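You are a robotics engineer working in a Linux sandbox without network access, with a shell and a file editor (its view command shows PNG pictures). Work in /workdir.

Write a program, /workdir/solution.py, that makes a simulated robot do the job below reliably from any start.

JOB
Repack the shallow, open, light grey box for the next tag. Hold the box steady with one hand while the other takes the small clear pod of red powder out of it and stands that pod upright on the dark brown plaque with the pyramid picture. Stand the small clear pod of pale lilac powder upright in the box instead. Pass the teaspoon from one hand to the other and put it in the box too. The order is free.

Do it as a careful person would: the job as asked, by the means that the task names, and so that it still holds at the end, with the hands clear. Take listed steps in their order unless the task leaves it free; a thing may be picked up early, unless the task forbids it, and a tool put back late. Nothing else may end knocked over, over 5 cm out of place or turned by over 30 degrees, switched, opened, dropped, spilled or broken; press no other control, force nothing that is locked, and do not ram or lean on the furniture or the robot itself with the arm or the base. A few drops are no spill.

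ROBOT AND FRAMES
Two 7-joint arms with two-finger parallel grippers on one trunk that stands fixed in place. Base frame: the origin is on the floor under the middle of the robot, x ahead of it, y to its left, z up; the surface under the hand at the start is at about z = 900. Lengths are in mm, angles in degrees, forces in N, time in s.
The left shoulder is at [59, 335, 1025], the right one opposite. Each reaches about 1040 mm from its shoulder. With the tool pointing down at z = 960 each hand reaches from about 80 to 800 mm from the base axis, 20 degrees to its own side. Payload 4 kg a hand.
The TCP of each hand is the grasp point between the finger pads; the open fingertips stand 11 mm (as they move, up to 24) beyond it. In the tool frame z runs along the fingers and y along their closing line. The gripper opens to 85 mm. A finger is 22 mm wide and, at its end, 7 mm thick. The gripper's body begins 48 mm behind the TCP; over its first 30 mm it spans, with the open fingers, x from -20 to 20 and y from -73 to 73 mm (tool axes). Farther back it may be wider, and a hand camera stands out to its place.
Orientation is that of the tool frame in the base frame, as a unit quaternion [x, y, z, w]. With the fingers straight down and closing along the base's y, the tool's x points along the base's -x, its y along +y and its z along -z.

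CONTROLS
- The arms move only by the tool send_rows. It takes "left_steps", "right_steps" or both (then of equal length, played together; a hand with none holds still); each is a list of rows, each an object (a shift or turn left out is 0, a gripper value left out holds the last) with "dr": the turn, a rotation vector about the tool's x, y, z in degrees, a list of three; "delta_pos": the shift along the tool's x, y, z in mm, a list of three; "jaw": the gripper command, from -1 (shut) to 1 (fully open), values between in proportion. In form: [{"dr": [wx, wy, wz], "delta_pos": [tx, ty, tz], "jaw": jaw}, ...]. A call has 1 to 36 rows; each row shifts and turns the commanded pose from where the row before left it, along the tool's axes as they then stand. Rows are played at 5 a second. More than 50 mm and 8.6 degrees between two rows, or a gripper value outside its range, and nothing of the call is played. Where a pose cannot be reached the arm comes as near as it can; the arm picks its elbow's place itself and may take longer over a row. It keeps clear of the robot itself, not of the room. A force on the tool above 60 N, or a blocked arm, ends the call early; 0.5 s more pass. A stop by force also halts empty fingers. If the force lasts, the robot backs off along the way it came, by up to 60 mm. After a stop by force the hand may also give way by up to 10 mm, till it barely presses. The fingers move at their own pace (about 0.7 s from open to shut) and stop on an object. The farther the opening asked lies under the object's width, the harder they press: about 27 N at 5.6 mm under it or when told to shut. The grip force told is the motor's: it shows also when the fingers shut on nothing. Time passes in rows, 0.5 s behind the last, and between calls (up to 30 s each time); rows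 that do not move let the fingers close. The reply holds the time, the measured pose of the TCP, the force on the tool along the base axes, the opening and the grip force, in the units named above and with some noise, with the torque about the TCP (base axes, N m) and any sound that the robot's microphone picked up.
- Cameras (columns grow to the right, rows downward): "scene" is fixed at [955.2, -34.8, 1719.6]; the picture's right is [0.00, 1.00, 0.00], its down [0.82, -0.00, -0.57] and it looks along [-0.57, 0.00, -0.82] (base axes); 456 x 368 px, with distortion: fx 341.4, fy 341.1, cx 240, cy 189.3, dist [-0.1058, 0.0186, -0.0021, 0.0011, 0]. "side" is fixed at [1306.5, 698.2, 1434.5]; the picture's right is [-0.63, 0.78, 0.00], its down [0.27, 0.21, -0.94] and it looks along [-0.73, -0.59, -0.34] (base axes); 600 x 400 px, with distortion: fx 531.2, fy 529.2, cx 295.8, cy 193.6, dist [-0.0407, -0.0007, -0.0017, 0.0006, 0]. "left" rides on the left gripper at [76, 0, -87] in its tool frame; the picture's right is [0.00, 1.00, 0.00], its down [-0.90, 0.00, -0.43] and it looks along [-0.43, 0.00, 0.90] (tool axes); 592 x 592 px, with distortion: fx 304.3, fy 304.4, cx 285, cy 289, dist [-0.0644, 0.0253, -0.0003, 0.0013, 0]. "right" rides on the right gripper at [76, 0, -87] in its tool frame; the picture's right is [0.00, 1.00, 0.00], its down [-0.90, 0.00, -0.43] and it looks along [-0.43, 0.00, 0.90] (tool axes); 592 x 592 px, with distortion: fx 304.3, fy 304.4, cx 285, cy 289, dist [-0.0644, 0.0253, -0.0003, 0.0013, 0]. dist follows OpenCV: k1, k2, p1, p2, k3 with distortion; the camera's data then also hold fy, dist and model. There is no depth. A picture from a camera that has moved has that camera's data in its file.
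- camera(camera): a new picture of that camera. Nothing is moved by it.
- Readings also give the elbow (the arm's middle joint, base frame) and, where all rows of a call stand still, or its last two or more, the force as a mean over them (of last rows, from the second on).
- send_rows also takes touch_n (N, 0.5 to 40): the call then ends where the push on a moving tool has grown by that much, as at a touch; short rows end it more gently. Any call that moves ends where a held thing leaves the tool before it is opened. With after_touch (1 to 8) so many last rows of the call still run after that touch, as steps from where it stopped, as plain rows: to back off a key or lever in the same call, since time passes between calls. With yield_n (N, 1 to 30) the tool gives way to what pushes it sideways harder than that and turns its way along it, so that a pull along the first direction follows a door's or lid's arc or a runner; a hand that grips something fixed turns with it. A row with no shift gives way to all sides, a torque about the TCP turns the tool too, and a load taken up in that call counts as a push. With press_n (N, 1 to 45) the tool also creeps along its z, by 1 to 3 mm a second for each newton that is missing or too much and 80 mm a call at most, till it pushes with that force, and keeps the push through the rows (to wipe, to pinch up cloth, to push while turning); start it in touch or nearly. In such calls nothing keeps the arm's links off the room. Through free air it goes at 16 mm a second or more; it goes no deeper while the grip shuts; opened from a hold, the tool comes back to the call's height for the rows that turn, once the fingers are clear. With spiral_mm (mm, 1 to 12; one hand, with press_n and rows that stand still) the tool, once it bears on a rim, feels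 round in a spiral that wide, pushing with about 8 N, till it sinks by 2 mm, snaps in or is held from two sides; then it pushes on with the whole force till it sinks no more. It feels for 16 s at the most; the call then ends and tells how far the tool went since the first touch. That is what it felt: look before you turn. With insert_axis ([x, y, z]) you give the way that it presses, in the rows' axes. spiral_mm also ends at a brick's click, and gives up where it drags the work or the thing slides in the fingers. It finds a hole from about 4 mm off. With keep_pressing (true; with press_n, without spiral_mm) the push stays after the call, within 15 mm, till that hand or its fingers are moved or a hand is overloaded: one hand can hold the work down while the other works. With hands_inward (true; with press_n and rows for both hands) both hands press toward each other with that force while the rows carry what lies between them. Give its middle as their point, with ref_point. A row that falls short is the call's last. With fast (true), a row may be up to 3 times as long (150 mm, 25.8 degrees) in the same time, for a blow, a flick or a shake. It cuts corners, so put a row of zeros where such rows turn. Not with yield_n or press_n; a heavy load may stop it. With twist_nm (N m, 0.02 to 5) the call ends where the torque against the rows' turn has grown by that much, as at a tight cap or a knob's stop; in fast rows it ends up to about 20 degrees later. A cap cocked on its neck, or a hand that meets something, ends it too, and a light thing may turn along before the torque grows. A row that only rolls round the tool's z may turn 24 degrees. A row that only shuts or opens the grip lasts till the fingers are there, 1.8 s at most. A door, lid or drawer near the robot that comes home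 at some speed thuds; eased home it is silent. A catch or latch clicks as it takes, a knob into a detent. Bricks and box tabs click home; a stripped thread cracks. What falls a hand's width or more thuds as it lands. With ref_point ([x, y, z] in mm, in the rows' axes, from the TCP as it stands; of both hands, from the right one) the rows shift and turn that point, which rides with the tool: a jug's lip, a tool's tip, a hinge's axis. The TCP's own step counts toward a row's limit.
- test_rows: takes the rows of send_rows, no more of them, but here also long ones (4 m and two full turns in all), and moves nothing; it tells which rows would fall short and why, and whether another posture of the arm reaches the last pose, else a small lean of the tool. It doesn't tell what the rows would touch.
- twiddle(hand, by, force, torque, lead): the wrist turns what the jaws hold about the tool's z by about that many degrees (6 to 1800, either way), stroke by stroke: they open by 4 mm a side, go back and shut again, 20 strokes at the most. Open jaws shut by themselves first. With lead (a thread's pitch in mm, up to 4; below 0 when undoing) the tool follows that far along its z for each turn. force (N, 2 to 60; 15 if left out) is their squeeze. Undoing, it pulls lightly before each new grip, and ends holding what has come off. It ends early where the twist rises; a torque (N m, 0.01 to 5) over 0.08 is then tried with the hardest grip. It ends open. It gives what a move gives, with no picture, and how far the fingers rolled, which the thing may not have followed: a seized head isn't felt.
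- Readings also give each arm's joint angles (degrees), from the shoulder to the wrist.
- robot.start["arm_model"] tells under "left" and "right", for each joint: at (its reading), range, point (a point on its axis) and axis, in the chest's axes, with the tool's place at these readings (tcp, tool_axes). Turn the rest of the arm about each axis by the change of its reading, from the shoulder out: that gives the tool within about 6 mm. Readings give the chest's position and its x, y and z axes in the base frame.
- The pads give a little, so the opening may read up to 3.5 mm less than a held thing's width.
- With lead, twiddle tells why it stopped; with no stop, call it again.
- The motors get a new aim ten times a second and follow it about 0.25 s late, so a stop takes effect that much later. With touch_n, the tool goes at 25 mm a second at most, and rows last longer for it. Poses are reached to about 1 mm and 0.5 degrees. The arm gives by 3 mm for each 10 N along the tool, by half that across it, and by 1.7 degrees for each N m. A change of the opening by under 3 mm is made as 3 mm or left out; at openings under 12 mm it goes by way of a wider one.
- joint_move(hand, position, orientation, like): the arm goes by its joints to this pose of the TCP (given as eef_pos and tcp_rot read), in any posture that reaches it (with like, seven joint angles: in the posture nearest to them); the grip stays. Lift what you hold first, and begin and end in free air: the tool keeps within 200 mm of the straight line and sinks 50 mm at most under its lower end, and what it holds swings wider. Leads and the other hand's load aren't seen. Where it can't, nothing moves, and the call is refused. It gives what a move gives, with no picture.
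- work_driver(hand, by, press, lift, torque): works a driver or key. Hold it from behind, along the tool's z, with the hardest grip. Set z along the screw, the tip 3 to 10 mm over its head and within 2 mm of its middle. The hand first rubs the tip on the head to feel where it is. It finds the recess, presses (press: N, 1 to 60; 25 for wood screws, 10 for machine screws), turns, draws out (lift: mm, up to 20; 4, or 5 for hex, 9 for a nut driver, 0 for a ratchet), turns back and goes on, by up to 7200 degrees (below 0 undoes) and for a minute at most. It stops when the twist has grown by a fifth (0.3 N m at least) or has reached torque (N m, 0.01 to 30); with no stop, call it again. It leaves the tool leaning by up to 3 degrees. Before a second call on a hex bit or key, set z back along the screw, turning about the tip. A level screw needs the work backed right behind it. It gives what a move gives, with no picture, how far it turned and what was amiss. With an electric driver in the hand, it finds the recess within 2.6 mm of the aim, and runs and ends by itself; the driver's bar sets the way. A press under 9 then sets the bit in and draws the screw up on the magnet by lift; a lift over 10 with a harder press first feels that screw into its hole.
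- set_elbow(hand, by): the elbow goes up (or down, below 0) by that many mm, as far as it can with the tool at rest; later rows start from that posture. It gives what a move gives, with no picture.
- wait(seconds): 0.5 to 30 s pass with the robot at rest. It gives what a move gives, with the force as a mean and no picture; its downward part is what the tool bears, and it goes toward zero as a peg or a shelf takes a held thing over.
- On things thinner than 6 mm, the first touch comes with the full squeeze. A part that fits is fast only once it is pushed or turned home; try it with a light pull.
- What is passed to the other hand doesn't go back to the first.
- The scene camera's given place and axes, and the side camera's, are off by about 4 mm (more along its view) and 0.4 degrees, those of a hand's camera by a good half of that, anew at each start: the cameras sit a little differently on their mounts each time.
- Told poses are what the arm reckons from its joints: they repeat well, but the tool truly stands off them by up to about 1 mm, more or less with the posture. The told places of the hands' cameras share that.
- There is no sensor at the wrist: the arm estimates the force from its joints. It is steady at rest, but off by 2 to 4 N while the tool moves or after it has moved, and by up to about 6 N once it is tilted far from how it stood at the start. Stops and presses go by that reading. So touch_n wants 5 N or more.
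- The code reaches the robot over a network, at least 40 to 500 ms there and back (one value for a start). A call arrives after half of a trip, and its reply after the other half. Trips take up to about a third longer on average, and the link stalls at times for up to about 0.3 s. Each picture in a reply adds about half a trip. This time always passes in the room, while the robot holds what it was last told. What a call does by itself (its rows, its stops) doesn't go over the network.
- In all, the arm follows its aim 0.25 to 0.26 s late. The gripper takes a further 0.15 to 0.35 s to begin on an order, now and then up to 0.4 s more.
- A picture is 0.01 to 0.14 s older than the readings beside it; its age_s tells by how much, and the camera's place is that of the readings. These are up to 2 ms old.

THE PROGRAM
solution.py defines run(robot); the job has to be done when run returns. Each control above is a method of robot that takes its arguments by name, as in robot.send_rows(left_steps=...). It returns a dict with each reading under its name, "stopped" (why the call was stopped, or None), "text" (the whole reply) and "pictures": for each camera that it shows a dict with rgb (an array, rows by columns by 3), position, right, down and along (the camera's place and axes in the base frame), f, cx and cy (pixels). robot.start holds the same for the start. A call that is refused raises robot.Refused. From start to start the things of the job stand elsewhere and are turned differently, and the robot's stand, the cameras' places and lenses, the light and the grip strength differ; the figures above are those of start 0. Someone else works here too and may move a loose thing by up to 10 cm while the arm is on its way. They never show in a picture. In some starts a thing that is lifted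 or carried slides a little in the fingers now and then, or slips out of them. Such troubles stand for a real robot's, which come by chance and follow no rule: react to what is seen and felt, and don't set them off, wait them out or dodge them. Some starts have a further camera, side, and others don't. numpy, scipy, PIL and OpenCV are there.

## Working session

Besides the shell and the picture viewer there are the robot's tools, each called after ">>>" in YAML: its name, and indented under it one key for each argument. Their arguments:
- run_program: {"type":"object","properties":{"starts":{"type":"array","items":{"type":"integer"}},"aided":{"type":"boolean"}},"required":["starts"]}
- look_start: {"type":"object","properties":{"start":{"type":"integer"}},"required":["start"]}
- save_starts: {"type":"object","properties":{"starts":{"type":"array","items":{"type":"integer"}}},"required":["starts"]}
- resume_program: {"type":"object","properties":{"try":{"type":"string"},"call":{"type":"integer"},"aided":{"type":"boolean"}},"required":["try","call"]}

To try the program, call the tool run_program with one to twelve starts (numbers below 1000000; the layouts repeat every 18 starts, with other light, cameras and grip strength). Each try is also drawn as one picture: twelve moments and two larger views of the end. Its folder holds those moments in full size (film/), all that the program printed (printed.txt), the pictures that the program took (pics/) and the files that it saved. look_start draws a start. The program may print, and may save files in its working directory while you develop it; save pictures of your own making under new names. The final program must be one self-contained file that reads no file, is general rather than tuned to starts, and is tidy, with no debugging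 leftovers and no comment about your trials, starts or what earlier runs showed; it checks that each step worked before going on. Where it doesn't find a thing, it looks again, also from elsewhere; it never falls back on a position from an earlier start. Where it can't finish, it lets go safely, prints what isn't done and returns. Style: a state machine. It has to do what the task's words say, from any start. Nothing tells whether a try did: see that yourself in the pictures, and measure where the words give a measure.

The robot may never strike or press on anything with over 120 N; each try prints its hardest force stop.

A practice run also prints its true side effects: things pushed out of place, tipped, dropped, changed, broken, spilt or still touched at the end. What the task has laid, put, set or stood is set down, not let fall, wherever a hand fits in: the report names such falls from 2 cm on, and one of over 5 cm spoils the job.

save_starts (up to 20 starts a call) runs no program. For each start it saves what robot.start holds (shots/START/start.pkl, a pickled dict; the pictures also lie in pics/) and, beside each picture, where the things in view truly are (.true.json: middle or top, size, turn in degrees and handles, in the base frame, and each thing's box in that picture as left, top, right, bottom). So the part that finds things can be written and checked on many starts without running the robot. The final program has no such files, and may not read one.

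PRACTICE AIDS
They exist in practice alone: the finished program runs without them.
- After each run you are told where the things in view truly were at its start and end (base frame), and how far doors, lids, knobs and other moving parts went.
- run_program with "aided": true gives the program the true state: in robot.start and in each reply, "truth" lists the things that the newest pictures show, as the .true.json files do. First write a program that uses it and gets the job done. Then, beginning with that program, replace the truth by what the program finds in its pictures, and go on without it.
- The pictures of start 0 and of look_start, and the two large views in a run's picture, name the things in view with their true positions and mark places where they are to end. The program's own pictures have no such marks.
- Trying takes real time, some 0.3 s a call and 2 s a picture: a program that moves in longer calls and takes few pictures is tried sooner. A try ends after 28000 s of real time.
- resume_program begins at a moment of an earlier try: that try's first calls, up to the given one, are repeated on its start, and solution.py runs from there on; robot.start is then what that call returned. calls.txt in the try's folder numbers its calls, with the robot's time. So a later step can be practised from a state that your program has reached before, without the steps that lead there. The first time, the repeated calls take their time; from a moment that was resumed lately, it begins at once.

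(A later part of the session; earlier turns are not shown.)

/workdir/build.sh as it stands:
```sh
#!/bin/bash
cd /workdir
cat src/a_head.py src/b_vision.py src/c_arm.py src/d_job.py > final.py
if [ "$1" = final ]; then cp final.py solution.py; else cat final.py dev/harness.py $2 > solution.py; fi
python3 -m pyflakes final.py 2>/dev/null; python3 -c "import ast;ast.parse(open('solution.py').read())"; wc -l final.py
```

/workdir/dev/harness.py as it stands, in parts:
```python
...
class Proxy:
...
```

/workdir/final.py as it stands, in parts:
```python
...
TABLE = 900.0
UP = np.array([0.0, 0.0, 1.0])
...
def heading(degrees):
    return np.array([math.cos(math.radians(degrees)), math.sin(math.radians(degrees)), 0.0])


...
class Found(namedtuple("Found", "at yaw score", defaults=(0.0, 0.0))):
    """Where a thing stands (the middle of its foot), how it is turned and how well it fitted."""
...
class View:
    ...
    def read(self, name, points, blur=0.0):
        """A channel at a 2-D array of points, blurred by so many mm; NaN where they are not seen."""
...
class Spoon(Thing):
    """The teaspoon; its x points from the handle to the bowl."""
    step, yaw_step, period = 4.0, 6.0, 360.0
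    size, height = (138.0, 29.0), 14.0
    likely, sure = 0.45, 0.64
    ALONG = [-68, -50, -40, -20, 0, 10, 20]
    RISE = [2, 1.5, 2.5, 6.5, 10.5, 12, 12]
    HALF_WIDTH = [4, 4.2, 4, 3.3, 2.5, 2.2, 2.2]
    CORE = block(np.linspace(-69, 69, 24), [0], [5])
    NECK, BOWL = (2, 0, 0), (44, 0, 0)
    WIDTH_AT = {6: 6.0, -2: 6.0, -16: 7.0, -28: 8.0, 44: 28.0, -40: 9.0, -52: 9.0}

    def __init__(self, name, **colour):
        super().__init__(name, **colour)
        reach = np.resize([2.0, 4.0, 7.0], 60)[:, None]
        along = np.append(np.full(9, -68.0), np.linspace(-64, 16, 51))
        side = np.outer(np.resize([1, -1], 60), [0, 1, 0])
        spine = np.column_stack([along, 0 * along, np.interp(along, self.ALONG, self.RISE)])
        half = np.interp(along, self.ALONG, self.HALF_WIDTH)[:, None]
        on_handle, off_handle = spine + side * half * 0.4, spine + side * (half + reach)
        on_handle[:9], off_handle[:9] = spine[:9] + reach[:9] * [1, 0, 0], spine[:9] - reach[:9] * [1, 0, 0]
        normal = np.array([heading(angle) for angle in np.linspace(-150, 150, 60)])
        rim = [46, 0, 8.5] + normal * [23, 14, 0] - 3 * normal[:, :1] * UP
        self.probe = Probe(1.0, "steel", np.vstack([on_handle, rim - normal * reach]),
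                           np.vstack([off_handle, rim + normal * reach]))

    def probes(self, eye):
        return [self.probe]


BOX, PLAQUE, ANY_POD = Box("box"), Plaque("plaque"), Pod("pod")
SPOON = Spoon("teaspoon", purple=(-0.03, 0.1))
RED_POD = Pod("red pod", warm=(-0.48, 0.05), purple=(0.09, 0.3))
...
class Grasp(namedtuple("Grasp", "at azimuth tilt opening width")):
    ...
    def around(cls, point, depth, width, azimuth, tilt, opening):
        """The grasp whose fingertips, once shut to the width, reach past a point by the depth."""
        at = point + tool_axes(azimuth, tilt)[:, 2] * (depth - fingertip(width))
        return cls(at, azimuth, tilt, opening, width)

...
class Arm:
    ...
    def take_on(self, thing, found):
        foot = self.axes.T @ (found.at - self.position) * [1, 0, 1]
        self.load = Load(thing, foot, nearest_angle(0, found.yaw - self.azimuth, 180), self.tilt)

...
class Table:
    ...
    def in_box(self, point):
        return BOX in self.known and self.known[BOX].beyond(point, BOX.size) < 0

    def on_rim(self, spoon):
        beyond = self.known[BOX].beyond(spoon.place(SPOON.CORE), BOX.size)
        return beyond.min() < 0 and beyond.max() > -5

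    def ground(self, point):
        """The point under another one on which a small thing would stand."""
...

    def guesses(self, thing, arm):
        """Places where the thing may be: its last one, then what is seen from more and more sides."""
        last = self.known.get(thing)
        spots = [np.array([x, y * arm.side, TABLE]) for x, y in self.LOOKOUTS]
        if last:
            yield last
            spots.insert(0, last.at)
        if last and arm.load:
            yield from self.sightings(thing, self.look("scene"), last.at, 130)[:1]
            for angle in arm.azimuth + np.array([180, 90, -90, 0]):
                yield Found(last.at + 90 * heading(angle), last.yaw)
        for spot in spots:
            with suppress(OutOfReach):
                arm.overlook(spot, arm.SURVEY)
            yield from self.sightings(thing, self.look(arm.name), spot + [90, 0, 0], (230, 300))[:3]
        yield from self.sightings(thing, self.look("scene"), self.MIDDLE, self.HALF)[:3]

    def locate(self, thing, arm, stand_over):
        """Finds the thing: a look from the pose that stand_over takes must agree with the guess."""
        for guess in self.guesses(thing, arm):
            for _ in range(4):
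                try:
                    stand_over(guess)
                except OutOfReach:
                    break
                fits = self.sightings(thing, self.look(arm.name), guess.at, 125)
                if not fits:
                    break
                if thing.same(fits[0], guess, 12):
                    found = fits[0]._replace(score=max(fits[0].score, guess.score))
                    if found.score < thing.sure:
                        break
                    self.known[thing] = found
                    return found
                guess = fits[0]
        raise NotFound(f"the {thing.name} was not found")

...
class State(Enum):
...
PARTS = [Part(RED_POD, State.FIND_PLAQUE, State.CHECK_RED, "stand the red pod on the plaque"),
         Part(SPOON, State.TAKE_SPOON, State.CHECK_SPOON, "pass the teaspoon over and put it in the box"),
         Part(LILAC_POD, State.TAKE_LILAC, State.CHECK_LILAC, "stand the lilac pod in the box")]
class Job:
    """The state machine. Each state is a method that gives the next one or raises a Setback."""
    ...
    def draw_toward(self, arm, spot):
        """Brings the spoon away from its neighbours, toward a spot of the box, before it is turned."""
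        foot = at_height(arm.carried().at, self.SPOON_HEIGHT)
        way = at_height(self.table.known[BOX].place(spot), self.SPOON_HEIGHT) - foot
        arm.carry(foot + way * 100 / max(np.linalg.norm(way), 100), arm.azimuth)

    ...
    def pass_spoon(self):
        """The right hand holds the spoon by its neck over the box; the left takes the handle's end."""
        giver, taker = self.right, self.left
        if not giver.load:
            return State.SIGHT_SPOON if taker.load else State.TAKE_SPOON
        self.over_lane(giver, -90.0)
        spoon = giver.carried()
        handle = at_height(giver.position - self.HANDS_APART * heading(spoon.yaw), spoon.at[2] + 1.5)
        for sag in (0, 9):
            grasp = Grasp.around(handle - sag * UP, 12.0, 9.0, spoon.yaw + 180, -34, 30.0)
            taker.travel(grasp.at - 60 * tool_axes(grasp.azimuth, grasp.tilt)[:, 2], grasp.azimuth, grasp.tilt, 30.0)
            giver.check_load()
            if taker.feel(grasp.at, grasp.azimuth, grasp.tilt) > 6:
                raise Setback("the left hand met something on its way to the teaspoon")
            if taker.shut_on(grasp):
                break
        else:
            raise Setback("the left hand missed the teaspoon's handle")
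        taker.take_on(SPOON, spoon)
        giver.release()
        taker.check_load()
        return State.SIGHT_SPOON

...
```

```bash
cd /workdir && cut -c1-170 runs/024_start314159/log.txt
```

```text
gap 6.0
   1 t92 send_ r n=4 [554.1, -289.4, 972.7] gap 6.0 F [1.7, 0.0, -0.5] j [9, 29, 7, 82, -4, 69, -135]  
   2 t93 send_ r n=4 [503.4, -203.9, 972.2] gap 6.0 F [1.5, -1.3, 0.2] j [20, 24, 7, 90, -3, 66, -147]  
STATE pass_spoon
   3 t95 send_ r n=7 [421.4, -64.0, 972.3] gap 2.8 F [2.1, -0.9, 1.9] j [31, 23, -7, 92, 3, 65, -129]  
   4 cam right pic 1
      see box [([451.1, -59.0, 900.0], -0.4, 0.82), ([450.7, -100.9, 900.0], -0.5, 0.63), ([451.6, -24.4, 900.0], -0.9, 0.45)]
   5 t100 send_ l n=13 [421.4, 29.3, 1008.0] gap 30.0 F [-0.5, 0.4, 1.8] j [-15, 22, -46, 104, -20, 45, -104]  
   6 t103 send_ l n=13 touch [421.0, -4.5, 957.5] gap 30.0 F [-0.5, 2.3, 2.2] j [-7, 28, -43, 107, -18, 35, -106]  
   7 t104 send_ l n=1 [420.5, -4.6, 957.6] gap 3.2 F [-2.8, 1.7, 1.6] j [-7, 28, -43, 107, -18, 35, -106]  
   8 t106 send_ l n=1 [421.5, -4.3, 957.8] gap 30.0 F [-0.5, 0.5, 1.0] j [-7, 28, -43, 107, -18, 35, -106]  
   9 t107 send_ l n=3 [421.2, 23.5, 1000.2] gap 30.0 F [-0.4, 1.0, 0.7] j [-14, 23, -46, 105, -20, 43, -105]  
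   10 t108 send_ l n=1 [421.8, 29.3, 999.3] gap 30.0 F [-1.3, 0.4, 0.0] j [-15, 23, -46, 106, -20, 44, -104]  
   11 t111 send_ l n=13 touch [421.7, -4.7, 948.3] gap 30.0 F [-0.3, -0.6, 1.3] j [-6, 29, -43, 108, -18, 33, -106]  
   12 t113 send_ l n=1 [420.5, -4.5, 948.3] gap 4.0 F [-3.3, 0.8, 0.1] j [-7, 30, -43, 108, -18, 34, -105]  
   13 t114 send_ l n=1 [421.2, -4.6, 948.2] gap 30.0 F [-0.4, 1.0, 0.4] j [-7, 29, -43, 108, -18, 33, -105]  
!! PASS_SPOON: the left hand missed the teaspoon's handle
   14 t115 send_ l n=3 [421.6, 30.4, 1000.8] gap 30.0 F [-0.4, 0.0, 0.3] j [-15, 23, -47, 106, -20, 44, -104]  
STATE pass_spoon
   15 t116 send_ r n=1 [424.0, -64.2, 972.2] gap 2.8 F [1.0, -3.1, 0.2] j [31, 23, -7, 91, 3, 66, -129]  
   16 cam right pic 2
      see box [([450.7, -59.1, 900.0], 0.0, 0.82), ([450.9, -102.6, 900.0], -0.1, 0.62), ([450.8, -123.8, 900.0], -0.2, 0.58)]
   17 t117 send_ l n=1 [424.2, 29.0, 1007.8] gap 30.0 F [-1.7, 0.8, -0.1] j [-15, 23, -46, 104, -20, 45, -104]  
   18 t121 send_ l n=13 touch [423.7, -4.4, 958.2] gap 30.0 F [0.2, 1.6, 1.6] j [-7, 28, -43, 107, -18, 35, -106]  
   19 t122 send_ l n=1 [423.5, -5.2, 958.4] gap 3.2 F [-2.9, 0.1, 0.3] j [-6, 28, -43, 106, -18, 36, -106]  
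   20 t124 send_ l n=1 [423.9, -5.2, 958.3] gap 30.0 F [-1.0, 0.0, 1.0] j [-6, 28, -43, 106, -18, 36, -107]  
   21 t125 send_ l n=3 [424.0, 23.7, 999.8] gap 30.0 F [0.9, 0.9, 0.1] j [-14, 24, -46, 104, -19, 44, -105]  
   22 t126 send_ l n=1 [424.7, 28.5, 998.7] gap 30.0 F [-0.8, 0.4, 1.5] j [-15, 24, -47, 105, -19, 44, -104]  
   23 t129 send_ l n=12 touch [424.2, -5.5, 948.7] gap 30.0 F [0.0, 1.2, 1.4] j [-6, 30, -43, 107, -17, 34, -106]  
   24 t130 send_ l n=1 [423.4, -5.4, 948.7] gap 4.0 F [-0.8, 1.2, 1.8] j [-6, 30, -43, 107, -17, 34, -106]  
   25 t132 send_ l n=1 [424.0, -5.2, 948.6] gap 30.0 F [-1.8, -0.5, 0.6] j [-6, 29, -43, 107, -17, 34, -106]  
!! PASS_SPOON: the left hand missed the teaspoon's handle
   26 t133 send_ l n=3 [423.7, 29.5, 1000.8] gap 30.0 F [-0.8, 1.6, 0.4] j [-15, 23, -46, 105, -19, 44, -105]  
STATE pass_spoon
   27 t134 send_ r n=1 [423.6, -64.8, 972.3] gap 2.8 F [2.3, -0.6, 1.4] j [31, 23, -7, 92, 3, 65, -129]  
   28 cam right pic 3
      see box [([450.9, -58.7, 900.0], 0.0, 0.82), ([451.0, -102.2, 900.0], -0.1, 0.62), ([450.6, -123.3, 900.0], -0.2, 0.58)]
   29 t135 send_ l n=1 [424.4, 28.1, 1008.1] gap 30.0 F [-0.4, 0.7, 0.8] j [-15, 23, -47, 104, -20, 45, -104]  
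   30 t138 send_ l n=13 touch [424.3, -5.4, 958.6] gap 30.0 F [-1.0, 2.0, 1.8] j [-7, 29, -43, 106, -17, 36, -107]  
   31 t140 send_ l n=1 [423.1, -5.7, 958.4] gap 3.2 F [-3.1, 1.2, 1.7] j [-7, 29, -43, 106, -17, 36, -107]  
   32 t141 send_ l n=1 [424.0, -5.4, 958.4] gap 30.0 F [-1.7, 0.7, 2.0] j [-7, 29, -43, 106, -17, 36, -107]  
   33 t142 send_ l n=3 [424.0, 22.3, 1000.1] gap 30.0 F [-0.6, 0.2, 0.1] j [-13, 23, -45, 104, -20, 44, -105]  
   34 t143 send_ l n=1 [424.1, 28.3, 998.5] gap 30.0 F [-0.3, -0.3, 1.4] j [-15, 24, -46, 105, -20, 44, -104]  
   35 t146 send_ l n=12 touch [424.3, -5.3, 948.7] gap 30.0 F [1.1, 1.1, 1.1] j [-6, 29, -42, 107, -17, 34, -106]  
   36 t148 send_ l n=1 [422.8, -5.9, 948.8] gap 4.0 F [-3.3, 0.0, 1.4] j [-6, 30, -43, 107, -17, 34, -106]  
   37 t149 send_ l n=1 [424.0, -5.6, 949.0] gap 30.0 F [-1.1, -0.4, 1.3] j [-6, 29, -42, 107, -18, 34, -106]  
!! PASS_SPOON: the left hand missed the teaspoon's handle
   38 t151 send_ l n=3 [424.0, 28.8, 1000.8] gap 30.0 F [0.4, 0.5, -0.2] j [-15, 23, -46, 105, -19, 44, -105]  
STATE pass_spoon
   39 cam right pic 4
      see box [([451.0, -58.8, 900.0], 0.0, 0.82), ([450.8, -102.8, 900.0], 0.0, 0.61), ([451.0, -22.1, 900.0], -0.1, 0.45)]
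   40 t152 send_ l n=1 [424.1, 27.7, 1007.0] gap 30.0 F [-1.0, 0.3, 0.2] j [-14, 23, -46, 104, -19, 46, -105]  
   41 t155 send_ l n=12 touch [423.7, -6.5, 958.5] gap 30.0 F [-0.1, 1.7, 0.5] j [-7, 29, -44, 107, -18, 35, -106]  
   42 t156 send_ l n=1 [422.8, -6.1, 958.7] gap 3.2 F [-3.1, 1.3, 1.1] j [-7, 28, -44, 107, -18, 35, -106]  
   43 t158 send_ l n=1 [423.6, -6.1, 958.7] gap 30.0 F [-0.8, 2.4, 1.3] j [-7, 28, -43, 107, -18, 35, -106]  
   44 t159 send_ l n=2 [423.7, 21.7, 1000.2] gap 30.0 F [-0.7, 1.4, 0.4] j [-14, 24, -46, 105, -19, 43, -105]  
   45 t160 send_ l n=1 [423.5, 28.2, 998.8] gap 30.0 F [1.1, 0.9, 1.3] j [-15, 24, -47, 105, -20, 44, -104]  
   46 t163 send_ l n=13 touch [423.5, -4.9, 948.7] gap 30.0 F [-2.1, 0.2, 2.5] j [-6, 29, -43, 108, -17, 34, -106]  
   47 t165 send_ l n=1 [422.6, -5.3, 948.8] gap 4.4 F [-3.0, 0.3, 3.7] j [-6, 30, -43, 107, -17, 34, -106]  
   48 t166 send_ r n=1 [423.5, -65.6, 972.1] gap 20.8 F [1.1, 0.3, 0.7] j [31, 23, -7, 92, 3, 65, -128]  
   49 t167 send_ r n=2 [423.5, -65.4, 1001.2] gap 20.8 F [2.6, -0.4, -0.1] j [31, 22, -7, 88, 3, 70, -128]  
STATE sight_spoon
   50 t169 send_ r n=2 [423.5, -58.5, 1059.5] gap 85.2 F [1.5, -1.9, 1.2] j [32, 21, -7, 79, 2, 81, -129]  
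   51 cam right pic 5
      see box [([451.3, -61.1, 900.0], 0.4, 0.88), ([451.6, -21.1, 900.0], 0.0, 0.54), ([451.9, 10.3, 900.0], -0.5, 0.49)]
   52 t172 send_ r n=12 [381.0, -400.2, 1158.8] gap 85.2 F [1.3, -0.1, -1.4] j [41, -19, 39, 101, 13, 74, -3]  
STATE lay_spoon
   53 t173 send_ l n=2 [423.9, -9.1, 962.6] gap 3.2 F [0.6, 0.6, -0.9] j [6, 26, -33, 101, -9, 43, -120]  
   54 t176 send_ l n=12 touch [423.7, -8.3, 933.4] gap 3.2 F [-0.4, 0.2, 2.4] j [6, 28, -33, 103, -9, 38, -118]  
   55 t178 send_ l n=1 [423.7, -8.3, 933.4] gap 20.8 F [-0.5, 0.1, 2.6] j [6, 28, -33, 103, -9, 38, -118]  
   56 t179 send_ l n=3 [423.9, 22.9, 1000.5] gap 20.8 F [0.0, 0.4, 1.0] j [-1, 21, -36, 100, -11, 50, -116]  
```

```bash
cd /workdir && python3 - <<'E'
p='src/d_job.py'; s=open(p).read()
s=s.replace('''    def guesses(self, thing, arm):''','''    def sure_of(self, thing, found):
        """Within the box nothing else is like the spoon, so it may fit less well in the walls' shade."""
        shaded = thing is SPOON and self.in_box(found.at) and not self.on_rim(found)
        return found.score >= (SPOON.sure_in_box if shaded else thing.sure)

    def guesses(self, thing, arm):''')
s=s.replace('''                    if found.score < thing.sure:
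''','''                    if not self.sure_of(thing, found):
''')
s=s.replace('''Grasp.around(handle - sag * UP, 12.0, 9.0, spoon.yaw + 180, -34, 30.0)''','''Grasp.around(handle - sag * UP, 12.0, width, spoon.yaw + 180, -34, 30.0)''')
s=s.replace('''        for sag in (0, 9):
''','''        width = (SPOON.HANDLE_FLAT + SPOON.HANDLE_ON_EDGE) / 2
        for sag in (0, 9):
''')
s=s.replace('''"""The right hand holds the spoon by its neck over the box; the left takes the handle's end."""''','''"""The right hand holds the spoon by its neck over the box; the left takes its handle, flat or on edge."""''')
open(p,'w').write(s)
p='src/b_vision.py'; s=open(p).read()
s=s.replace('''    likely, sure = 0.45, 0.64
''','''    likely, sure, sure_in_box = 0.45, 0.64, 0.5
''')
s=s.replace('''    WIDTH_AT = {''','''    HANDLE_FLAT, HANDLE_ON_EDGE = 9.0, 3.0
    WIDTH_AT = {''')
open(p,'w').write(s)
E
cat > dev/y.py <<'E'

def run(robot):
    job = Job(Proxy(robot))
    job.table.known[BOX] = Found(np.array([449., -58, TABLE]), 0.0, 1)
    job.table.known[PLAQUE] = Found(np.array([454., 330, TABLE]), -28.0, 1)
    job.table.known[RED_POD] = Found(np.array([454., 330, TABLE + 14]), 0.0, 1)
    job.part = PARTS[1]; job.placed.add(PARTS[0])
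    arm = job.right
    arm.take_on(SPOON, Found(job.table.ground(arm.position) - 6 * heading(arm.azimuth), arm.azimuth))
    job.draw_toward(arm, job.SPOON_LANE)
    job.unfold = lambda: State.PASS_SPOON
    job.run()
E
./build.sh dev dev/y.py; diff /tmp/solution_final_e159.py final.py; awk 'length>120' final.py
```

```text
1053 final.py
322c322
<     likely, sure = 0.45, 0.64
---
>     likely, sure, sure_in_box = 0.45, 0.64, 0.5
327a328
>     HANDLE_FLAT, HANDLE_ON_EDGE = 9.0, 3.0
607a609,613
>     def sure_of(self, thing, found):
>         """Within the box nothing else is like the spoon, so it may fit less well in the walls' shade."""
>         shaded = thing is SPOON and self.in_box(found.at) and not self.on_rim(found)
>         return found.score >= (SPOON.sure_in_box if shaded else thing.sure)
> 
638c644
<                     if found.score < thing.sure:
---
>                     if not self.sure_of(thing, found):
957c963
<         """The right hand holds the spoon by its neck over the box; the left takes the handle's end."""
---
>         """The right hand holds the spoon by its neck over the box; the left takes its handle, flat or on edge."""
963a970
>         width = (SPOON.HANDLE_FLAT + SPOON.HANDLE_ON_EDGE) / 2
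965c972
<             grasp = Grasp.around(handle - sag * UP, 12.0, 9.0, spoon.yaw + 180, -34, 30.0)
---
>             grasp = Grasp.around(handle - sag * UP, 12.0, width, spoon.yaw + 180, -34, 30.0)
```

>>> resume_program:
  try: "023_start314159"
  call: 52

```text
start 314159: the program crashed; ended at 93 s after 2 calls; force stops 0; side effects: none; picture: runs/025_start314159/film.png
truly, at the start (base frame, mm): powder tray middle [450.0, -60.0, 911.0], turned -90.0 degrees; red powder jar middle [450.0, -30.0, 918.0], turned -90.0 degrees; rust plaque middle [454.0, 330.0, 907.0], turned 62.0 degrees; lilac powder jar middle [815.0, 92.0, 914.0], turned 160.0 degrees; powder tray top [450.0, -60.0, 904.0], turned -90.0 degrees; teaspoon middle [651.0, -259.0, 907.0], turned -128.0 degrees; red powder lid middle [450.0, -30.0, 929.0], turned -90.0 degrees; gear stencil middle [638.0, 168.0, 901.0], its own corners [[617.0, 295.0, 902.0], [597.0, 46.0, 900.0], [659.0, 41.0, 901.0], [679.0, 290.0, 902.0]], 100% lying open; wave stencil middle [669.0, 54.0, 900.0], its own corners [[651.0, 110.0, 901.0], [647.0, 0.0, 900.0], [687.0, -1.0, 900.0], [691.0, 109.0, 901.0]], 100% lying open; word stencil middle [734.0, 196.0, 901.0], its own corners [[642.0, 279.0, 901.0], [649.0, 107.0, 900.0], [826.0, 114.0, 900.0], [820.0, 286.0, 901.0]], 100% lying open; blue art tile middle [738.0, 57.0, 902.0], turned -105.0 degrees; long board middle [675.0, -130.0, 903.0], turned -90.0 degrees; heat tool middle [615.0, -375.0, 928.0], turned -90.0 degrees; heat tool switch middle [650.0, -375.0, 961.0], slid to 0.0 (shut 0.0, open 12.0)
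truly, at the end (base frame, mm): powder tray middle [450.0, -58.0, 911.0], turned -90.0 degrees; red powder jar middle [455.0, 330.0, 928.0], turned -90.0 degrees; rust plaque middle [454.0, 330.0, 907.0], turned 62.0 degrees; lilac powder jar middle [815.0, 92.0, 914.0], turned 160.0 degrees; powder tray top [450.0, -58.0, 904.0], turned -90.0 degrees; teaspoon middle [550.0, -231.0, 907.0], turned -134.0 degrees; long board middle [675.0, -130.0, 903.0], turned -90.0 degrees; heat tool middle [615.0, -375.0, 928.0], turned -90.0 degrees; heat tool switch middle [650.0, -375.0, 961.0], slid to 0.0 (shut 0.0, open 12.0); red powder lid middle [455.0, 330.0, 939.0], turned -90.0 degrees; remedy word stamp middle [770.0, -118.0, 912.0], turned -103.0 degrees; cream mount board middle [795.0, -245.0, 901.0], turned -86.0 degrees; wave stencil middle [669.0, 54.0, 900.0], its own corners [[651.0, 110.0, 901.0], [647.0, 0.0, 900.0], [687.0, -1.0, 900.0], [691.0, 109.0, 901.0]], 100% lying open; curious word stamp middle [820.0, -100.0, 912.0], turned -81.0 degrees; blue art tile middle [738.0, 57.0, 902.0], turned -105.0 degrees; wooden rubbing stick middle [645.0, 542.0, 902.0], turned -142.0 degrees
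truly, parts that move: heat tool switch slides from 0 (shut) to 12 (open) mm: 0 at the start, 0 to 0 on the way, 0 at the end
Traceback (most recent call last):
  File "solution.py", line 1115, in run
    job.draw_toward(arm, job.SPOON_LANE)
    ~~~~~~~~~~~~~~~^^^^^^^^^^^^^^^^^^^^^
  File "solution.py", line 953, in draw_toward
    arm.carry(foot + way * 100 / max(np.linalg.norm(way), 100), arm.azimuth)
    ~~~~~~~~~^^^^^^^^^^^^^^^^^^^^^^^^^^^^^^^^^^^^^^^^^^^^^^^^^^^^^^^^^^^^^^^
  File "solution.py", line 530, in carry
    self.move(goal, azimuth, self.load.tilt, pace=25)
    ~~~~~~~~~^^^^^^^^^^^^^^^^^^^^^^^^^^^^^^^^^^^^^^^^
  File "solution.py", line 478, in move
    raise Setback(stopped)
<run_path>.Setback: stopped in row 4 (right hand): the held thing left the tool; the commanded pose is now the measured one
```

```bash
cd /workdir && cat > dev/y.py <<'E'

def run(robot):
    job = Job(Proxy(robot))
    job.table.known[BOX] = Found(np.array([449., -58, TABLE]), 0.0, 1)
    job.table.known[PLAQUE] = Found(np.array([454., 330, TABLE]), -28.0, 1)
    job.table.known[RED_POD] = Found(np.array([454., 330, TABLE + 14]), 0.0, 1)
    job.part = PARTS[1]; job.placed.add(PARTS[0])
    arm = job.right
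    arm.take_on(SPOON, Found(job.table.ground(arm.position) - 6 * heading(arm.azimuth), arm.azimuth))
    job.unfold = lambda: State.PASS_SPOON
    job.run()
E
./build.sh dev dev/y.py
```

```text
1053 final.py
```

>>> resume_program:
  try: "023_start314159"
  call: 56

```text
start 314159: the program ran to its end; ended at 168 s after 53 calls; force stops 0; side effects: none; picture: runs/026_start314159/film.png
truly, at the start (base frame, mm): powder tray middle [450.0, -60.0, 911.0], turned -90.0 degrees; red powder jar middle [450.0, -30.0, 918.0], turned -90.0 degrees; rust plaque middle [454.0, 330.0, 907.0], turned 62.0 degrees; lilac powder jar middle [815.0, 92.0, 914.0], turned 160.0 degrees; powder tray top [450.0, -60.0, 904.0], turned -90.0 degrees; teaspoon middle [651.0, -259.0, 907.0], turned -128.0 degrees; red powder lid middle [450.0, -30.0, 929.0], turned -90.0 degrees; gear stencil middle [638.0, 168.0, 901.0], its own corners [[617.0, 295.0, 902.0], [597.0, 46.0, 900.0], [659.0, 41.0, 901.0], [679.0, 290.0, 902.0]], 100% lying open; wave stencil middle [669.0, 54.0, 900.0], its own corners [[651.0, 110.0, 901.0], [647.0, 0.0, 900.0], [687.0, -1.0, 900.0], [691.0, 109.0, 901.0]], 100% lying open; word stencil middle [734.0, 196.0, 901.0], its own corners [[642.0, 279.0, 901.0], [649.0, 107.0, 900.0], [826.0, 114.0, 900.0], [820.0, 286.0, 901.0]], 100% lying open; blue art tile middle [738.0, 57.0, 902.0], turned -105.0 degrees; long board middle [675.0, -130.0, 903.0], turned -90.0 degrees; heat tool middle [615.0, -375.0, 928.0], turned -90.0 degrees; heat tool switch middle [650.0, -375.0, 961.0], slid to 0.0 (shut 0.0, open 12.0)
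truly, at the end (base frame, mm): powder tray middle [448.0, -58.0, 911.0], turned -89.0 degrees; red powder jar middle [455.0, 330.0, 928.0], turned -90.0 degrees; rust plaque middle [454.0, 330.0, 907.0], turned 62.0 degrees; lilac powder jar middle [471.0, -79.0, 918.0], turned 158.0 degrees; powder tray top [448.0, -58.0, 904.0], turned -89.0 degrees; teaspoon middle [421.0, -64.0, 911.0], turned -93.0 degrees; red powder lid middle [455.0, 330.0, 939.0], turned -90.0 degrees; heat tool switch middle [650.0, -375.0, 961.0], slid to 0.0 (shut 0.0, open 12.0); heat tool middle [615.0, -375.0, 928.0], turned -90.0 degrees; wooden rubbing stick middle [645.0, 542.0, 902.0], turned -142.0 degrees; lilac powder lid middle [471.0, -79.0, 929.0], turned 158.0 degrees; gear stencil middle [638.0, 168.0, 901.0], its own corners [[617.0, 295.0, 902.0], [597.0, 46.0, 900.0], [659.0, 41.0, 901.0], [679.0, 290.0, 902.0]], 100% lying open
truly, parts that move: heat tool switch slides from 0 (shut) to 12 (open) mm: 0 at the start, 0 to 0 on the way, 0 at the end
```

```bash
cd /workdir && cut -c1-130 runs/026_start314159/log.txt | sed 's/ F \[.*//' | head -48
```

```text
STATE pass_spoon
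   1 t96 send_ r n=3 [424.6, -64.0, 1013.4] gap 6.0
   2 t97 send_ r n=1 [422.1, -63.6, 1013.7] gap 6.0
   3 cam right pic 1
      see box [([450.8, -59.0, 900.0], 0.0, 0.86), ([450.9, -114.7, 900.0], -0.7, 0.55), ([451.1, -67.9, 900.0], -0.4, 0.54)]
   4 t102 send_ l n=13 [422.1, 28.8, 1008.6] gap 30.0
   5 t105 send_ l n=12 touch [421.8, -4.2, 958.6] gap 30.0
   6 t106 send_ l n=1 [422.0, -4.1, 958.7] gap 4.0
   7 t108 send_ r n=1 [422.0, -63.5, 1013.5] gap 24.0
STATE sight_spoon
   8 t109 send_ r n=2 [421.4, -57.8, 1060.6] gap 85.2
   9 cam right pic 2
      see box [([451.5, -60.9, 900.0], -0.3, 0.91), ([452.1, -11.2, 900.0], -0.6, 0.56), ([452.8, 6.1, 900.0], -1.7, 0.5)]
   10 t113 send_ r n=12 [379.9, -399.6, 1161.0] gap 84.8
STATE lay_spoon
   11 t114 send_ l n=2 [419.0, -11.7, 962.9] gap 4.0
   12 t117 send_ l n=13 touch [418.9, -12.6, 932.5] gap 4.0
   13 t118 send_ l n=1 [419.0, -12.7, 932.7] gap 22.0
   14 t120 send_ l n=3 [418.8, 18.2, 1000.6] gap 22.0
STATE check_spoon
   15 t123 send_ l n=13 [365.0, -61.8, 1029.2] gap 85.2
   16 cam left pic 3
      see teaspoon [([425.4, -63.5, 904.0], -91.5, 0.77)]
   17 t125 send_ l n=1 [391.6, -60.1, 1030.3] gap 85.2
   18 cam left pic 4
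      see box [([452.0, -57.3, 900.0], 0.8, 0.89), ([451.6, -42.1, 900.0], 0.8, 0.47), ([452.1, -72.1, 900.0], 0.8, 0.45)]
STATE choose
STATE take_lilac
   19 t127 send_ l n=8 [331.2, 230.1, 1161.4] gap 85.2
   20 cam left pic 5
      see lilac pod []
   21 t131 send_ l n=10 [740.9, 110.3, 1158.7] gap 85.2
   22 cam left pic 6
      see lilac pod [([819.6, 93.0, 900.0], 0.0, 0.91), ([989.1, -116.1, 900.0], 0.0, 0.45), ([988.2, -53.2, 900.0], 0.0, 0.43)]
   23 t133 send_ l n=4 [813.0, 95.0, 1003.3] gap 64.3
   24 t134 send_ l n=1 [813.5, 94.0, 997.3] gap 64.3
   25 t135 send_ l n=1 [813.6, 96.1, 1000.1] gap 64.3
   26 cam left pic 7
      see lilac pod [([818.1, 92.5, 900.0], 0.0, 1.09)]
   27 t136 send_ l n=1 [812.1, 94.5, 999.9] gap 64.3
   28 t137 send_ l n=1 [811.3, 93.9, 966.4] gap 64.3
   29 t139 send_ l n=8 touch [812.6, 95.0, 930.9] gap 64.3
   30 cam left pic 8
   31 t142 send_ l n=1 [812.6, 94.8, 930.7] gap 42.4
STATE stand_lilac
   32 t143 send_ l n=3 [812.2, 94.9, 963.2] gap 42.4
   33 t147 send_ l n=16 [467.9, -74.2, 964.1] gap 42.4
   34 cam left pic 9
```

```bash
cd /workdir && sed -i 's/Found(job.table.ground(arm.position) - 6/Found(at_height(arm.position, job.SPOON_HEIGHT) - 6/' dev/y.py && ./build.sh dev dev/y.py; sed -n 1,3p runs/024_start314159/calls.txt; sed -n 50,60p runs/024_start314159/calls.txt; wc -l runs/024_start314159/calls.txt
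```

```text
1053 final.py
1 9.6 s joint_move
2 18.8 s joint_move
3 19.0 s camera
50 88.2 s send_rows
51 88.4 s camera
52 90.0 s send_rows
53 91.5 s send_rows
54 93.0 s send_rows
55 95.1 s send_rows
56 95.3 s camera
57 99.8 s send_rows
58 103.0 s send_rows
59 104.5 s send_rows
60 105.8 s send_rows
108 runs/024_start314159/calls.txt
```

>>> resume_program:
  try: "024_start314159"
  call: 56

```text
start 314159: the program ran to its end; ended at 170 s after 52 calls; force stops 0; side effects: none; picture: runs/027_start314159/film.png
truly, at the start (base frame, mm): powder tray middle [450.0, -60.0, 911.0], turned -90.0 degrees; red powder jar middle [450.0, -30.0, 918.0], turned -90.0 degrees; rust plaque middle [454.0, 330.0, 907.0], turned 62.0 degrees; lilac powder jar middle [815.0, 92.0, 914.0], turned 160.0 degrees; powder tray top [450.0, -60.0, 904.0], turned -90.0 degrees; teaspoon middle [651.0, -259.0, 907.0], turned -128.0 degrees; red powder lid middle [450.0, -30.0, 929.0], turned -90.0 degrees; gear stencil middle [638.0, 168.0, 901.0], its own corners [[617.0, 295.0, 902.0], [597.0, 46.0, 900.0], [659.0, 41.0, 901.0], [679.0, 290.0, 902.0]], 100% lying open; wave stencil middle [669.0, 54.0, 900.0], its own corners [[651.0, 110.0, 901.0], [647.0, 0.0, 900.0], [687.0, -1.0, 900.0], [691.0, 109.0, 901.0]], 100% lying open; word stencil middle [734.0, 196.0, 901.0], its own corners [[642.0, 279.0, 901.0], [649.0, 107.0, 900.0], [826.0, 114.0, 900.0], [820.0, 286.0, 901.0]], 100% lying open; blue art tile middle [738.0, 57.0, 902.0], turned -105.0 degrees; long board middle [675.0, -130.0, 903.0], turned -90.0 degrees; heat tool middle [615.0, -375.0, 928.0], turned -90.0 degrees; heat tool switch middle [650.0, -375.0, 961.0], slid to 0.0 (shut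 0.0, open 12.0)
truly, at the end (base frame, mm): powder tray middle [449.0, -58.0, 911.0], turned -90.0 degrees; red powder jar middle [455.0, 330.0, 928.0], turned -90.0 degrees; rust plaque middle [454.0, 330.0, 907.0], turned 62.0 degrees; lilac powder jar middle [472.0, -79.0, 918.0], turned 158.0 degrees; powder tray top [449.0, -58.0, 904.0], turned -90.0 degrees; teaspoon middle [415.0, -57.0, 911.0], turned -98.0 degrees; red powder lid middle [455.0, 330.0, 939.0], turned -90.0 degrees; heat tool switch middle [650.0, -375.0, 961.0], slid to 0.0 (shut 0.0, open 12.0); heat tool middle [615.0, -375.0, 928.0], turned -90.0 degrees; wooden rubbing stick middle [645.0, 542.0, 902.0], turned -142.0 degrees; lilac powder lid middle [472.0, -79.0, 929.0], turned 158.0 degrees; gear stencil middle [638.0, 168.0, 901.0], its own corners [[617.0, 295.0, 902.0], [597.0, 46.0, 900.0], [659.0, 41.0, 901.0], [679.0, 290.0, 902.0]], 100% lying open
truly, parts that move: heat tool switch slides from 0 (shut) to 12 (open) mm: 0 at the start, 0 to 0 on the way, 0 at the end
```

```bash
cd /workdir && cut -c1-130 runs/027_start314159/log.txt | sed 's/ F \[.*//' | grep -v "cam " | head -28; grep -A3 "STATE check_spoon" runs/027_start314159/log.txt | tail -3 | cut -c1-120; grep '!!' runs/027_start314159/log.txt
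```

```text
STATE pass_spoon
      see box [([450.9, -58.7, 900.0], 0.0, 0.83), ([450.9, -103.7, 900.0], -0.1, 0.62), ([451.0, -24.5, 900.0], -0.6, 0.46)]
   2 t100 send_ l n=13 [421.5, 28.6, 1007.5] gap 30.0
   3 t103 send_ l n=12 touch [421.8, -4.4, 958.4] gap 30.0
   4 t104 send_ l n=1 [420.9, -4.7, 958.9] gap 3.6
   5 t106 send_ r n=1 [421.7, -64.6, 972.5] gap 20.8
   6 t107 send_ r n=2 [422.4, -64.2, 999.8] gap 20.8
STATE sight_spoon
   7 t108 send_ r n=2 [421.6, -57.2, 1060.6] gap 85.2
      see box [([451.2, -60.9, 900.0], -0.3, 0.9), ([451.9, -23.6, 900.0], -1.4, 0.55), ([452.8, 12.2, 900.0], -1.6, 0.5)]
   9 t112 send_ r n=12 [380.5, -399.9, 1160.1] gap 84.8
STATE lay_spoon
   10 t113 send_ l n=2 [424.0, -10.2, 962.8] gap 3.2
   11 t116 send_ l n=13 touch [424.4, -10.0, 932.7] gap 3.2
   12 t117 send_ l n=1 [424.3, -10.0, 932.6] gap 20.8
   13 t119 send_ l n=3 [424.9, 21.7, 1000.5] gap 20.8
STATE check_spoon
   14 t122 send_ l n=13 [363.9, -61.4, 1030.1] gap 85.2
      see teaspoon [([418.4, -54.2, 904.0], -99.0, 0.66)]
   16 t124 send_ l n=1 [391.2, -60.2, 1029.6] gap 85.2
      see box [([452.4, -57.4, 900.0], 0.0, 0.87), ([452.1, -42.1, 900.0], -0.6, 0.44), ([452.6, -71.8, 900.0], 0.0, 0.44)]
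STATE choose
STATE take_lilac
   18 t127 send_ l n=8 [328.0, 229.4, 1159.7] gap 85.2
      see lilac pod []
   20 t131 send_ l n=10 [741.5, 112.7, 1159.1] gap 85.2
   21 t132 send_ l n=1 [739.7, 110.0, 1160.0] gap 85.2
      see lilac pod [([819.9, 93.5, 900.0], 0.0, 0.93), ([989.3, -116.8, 900.0], 0.0, 0.45), ([988.8, -54.7, 900.0], 0.0, 0.43)]
   42 t160 send_ l n=1 [358.8, -54.1, 1029.4] gap 85.2 F [0.3, -0.5, 0.0] j [58, 19, -8, 91, 23, 64, -74]  
   43 cam left pic 12
      see teaspoon [([418.5, -55.5, 904.0], -97.6, 0.65)]
```

```bash
cd /workdir && ./build.sh final && md5sum solution.py && awk 'length>120' solution.py | wc -l && grep -n "open(\|pickle\|truth\|log(" solution.py | grep -v "np.log"
```

```text
1053 final.py
7efa456e40bb1948c1b93ddd4e968b45  solution.py
0
```

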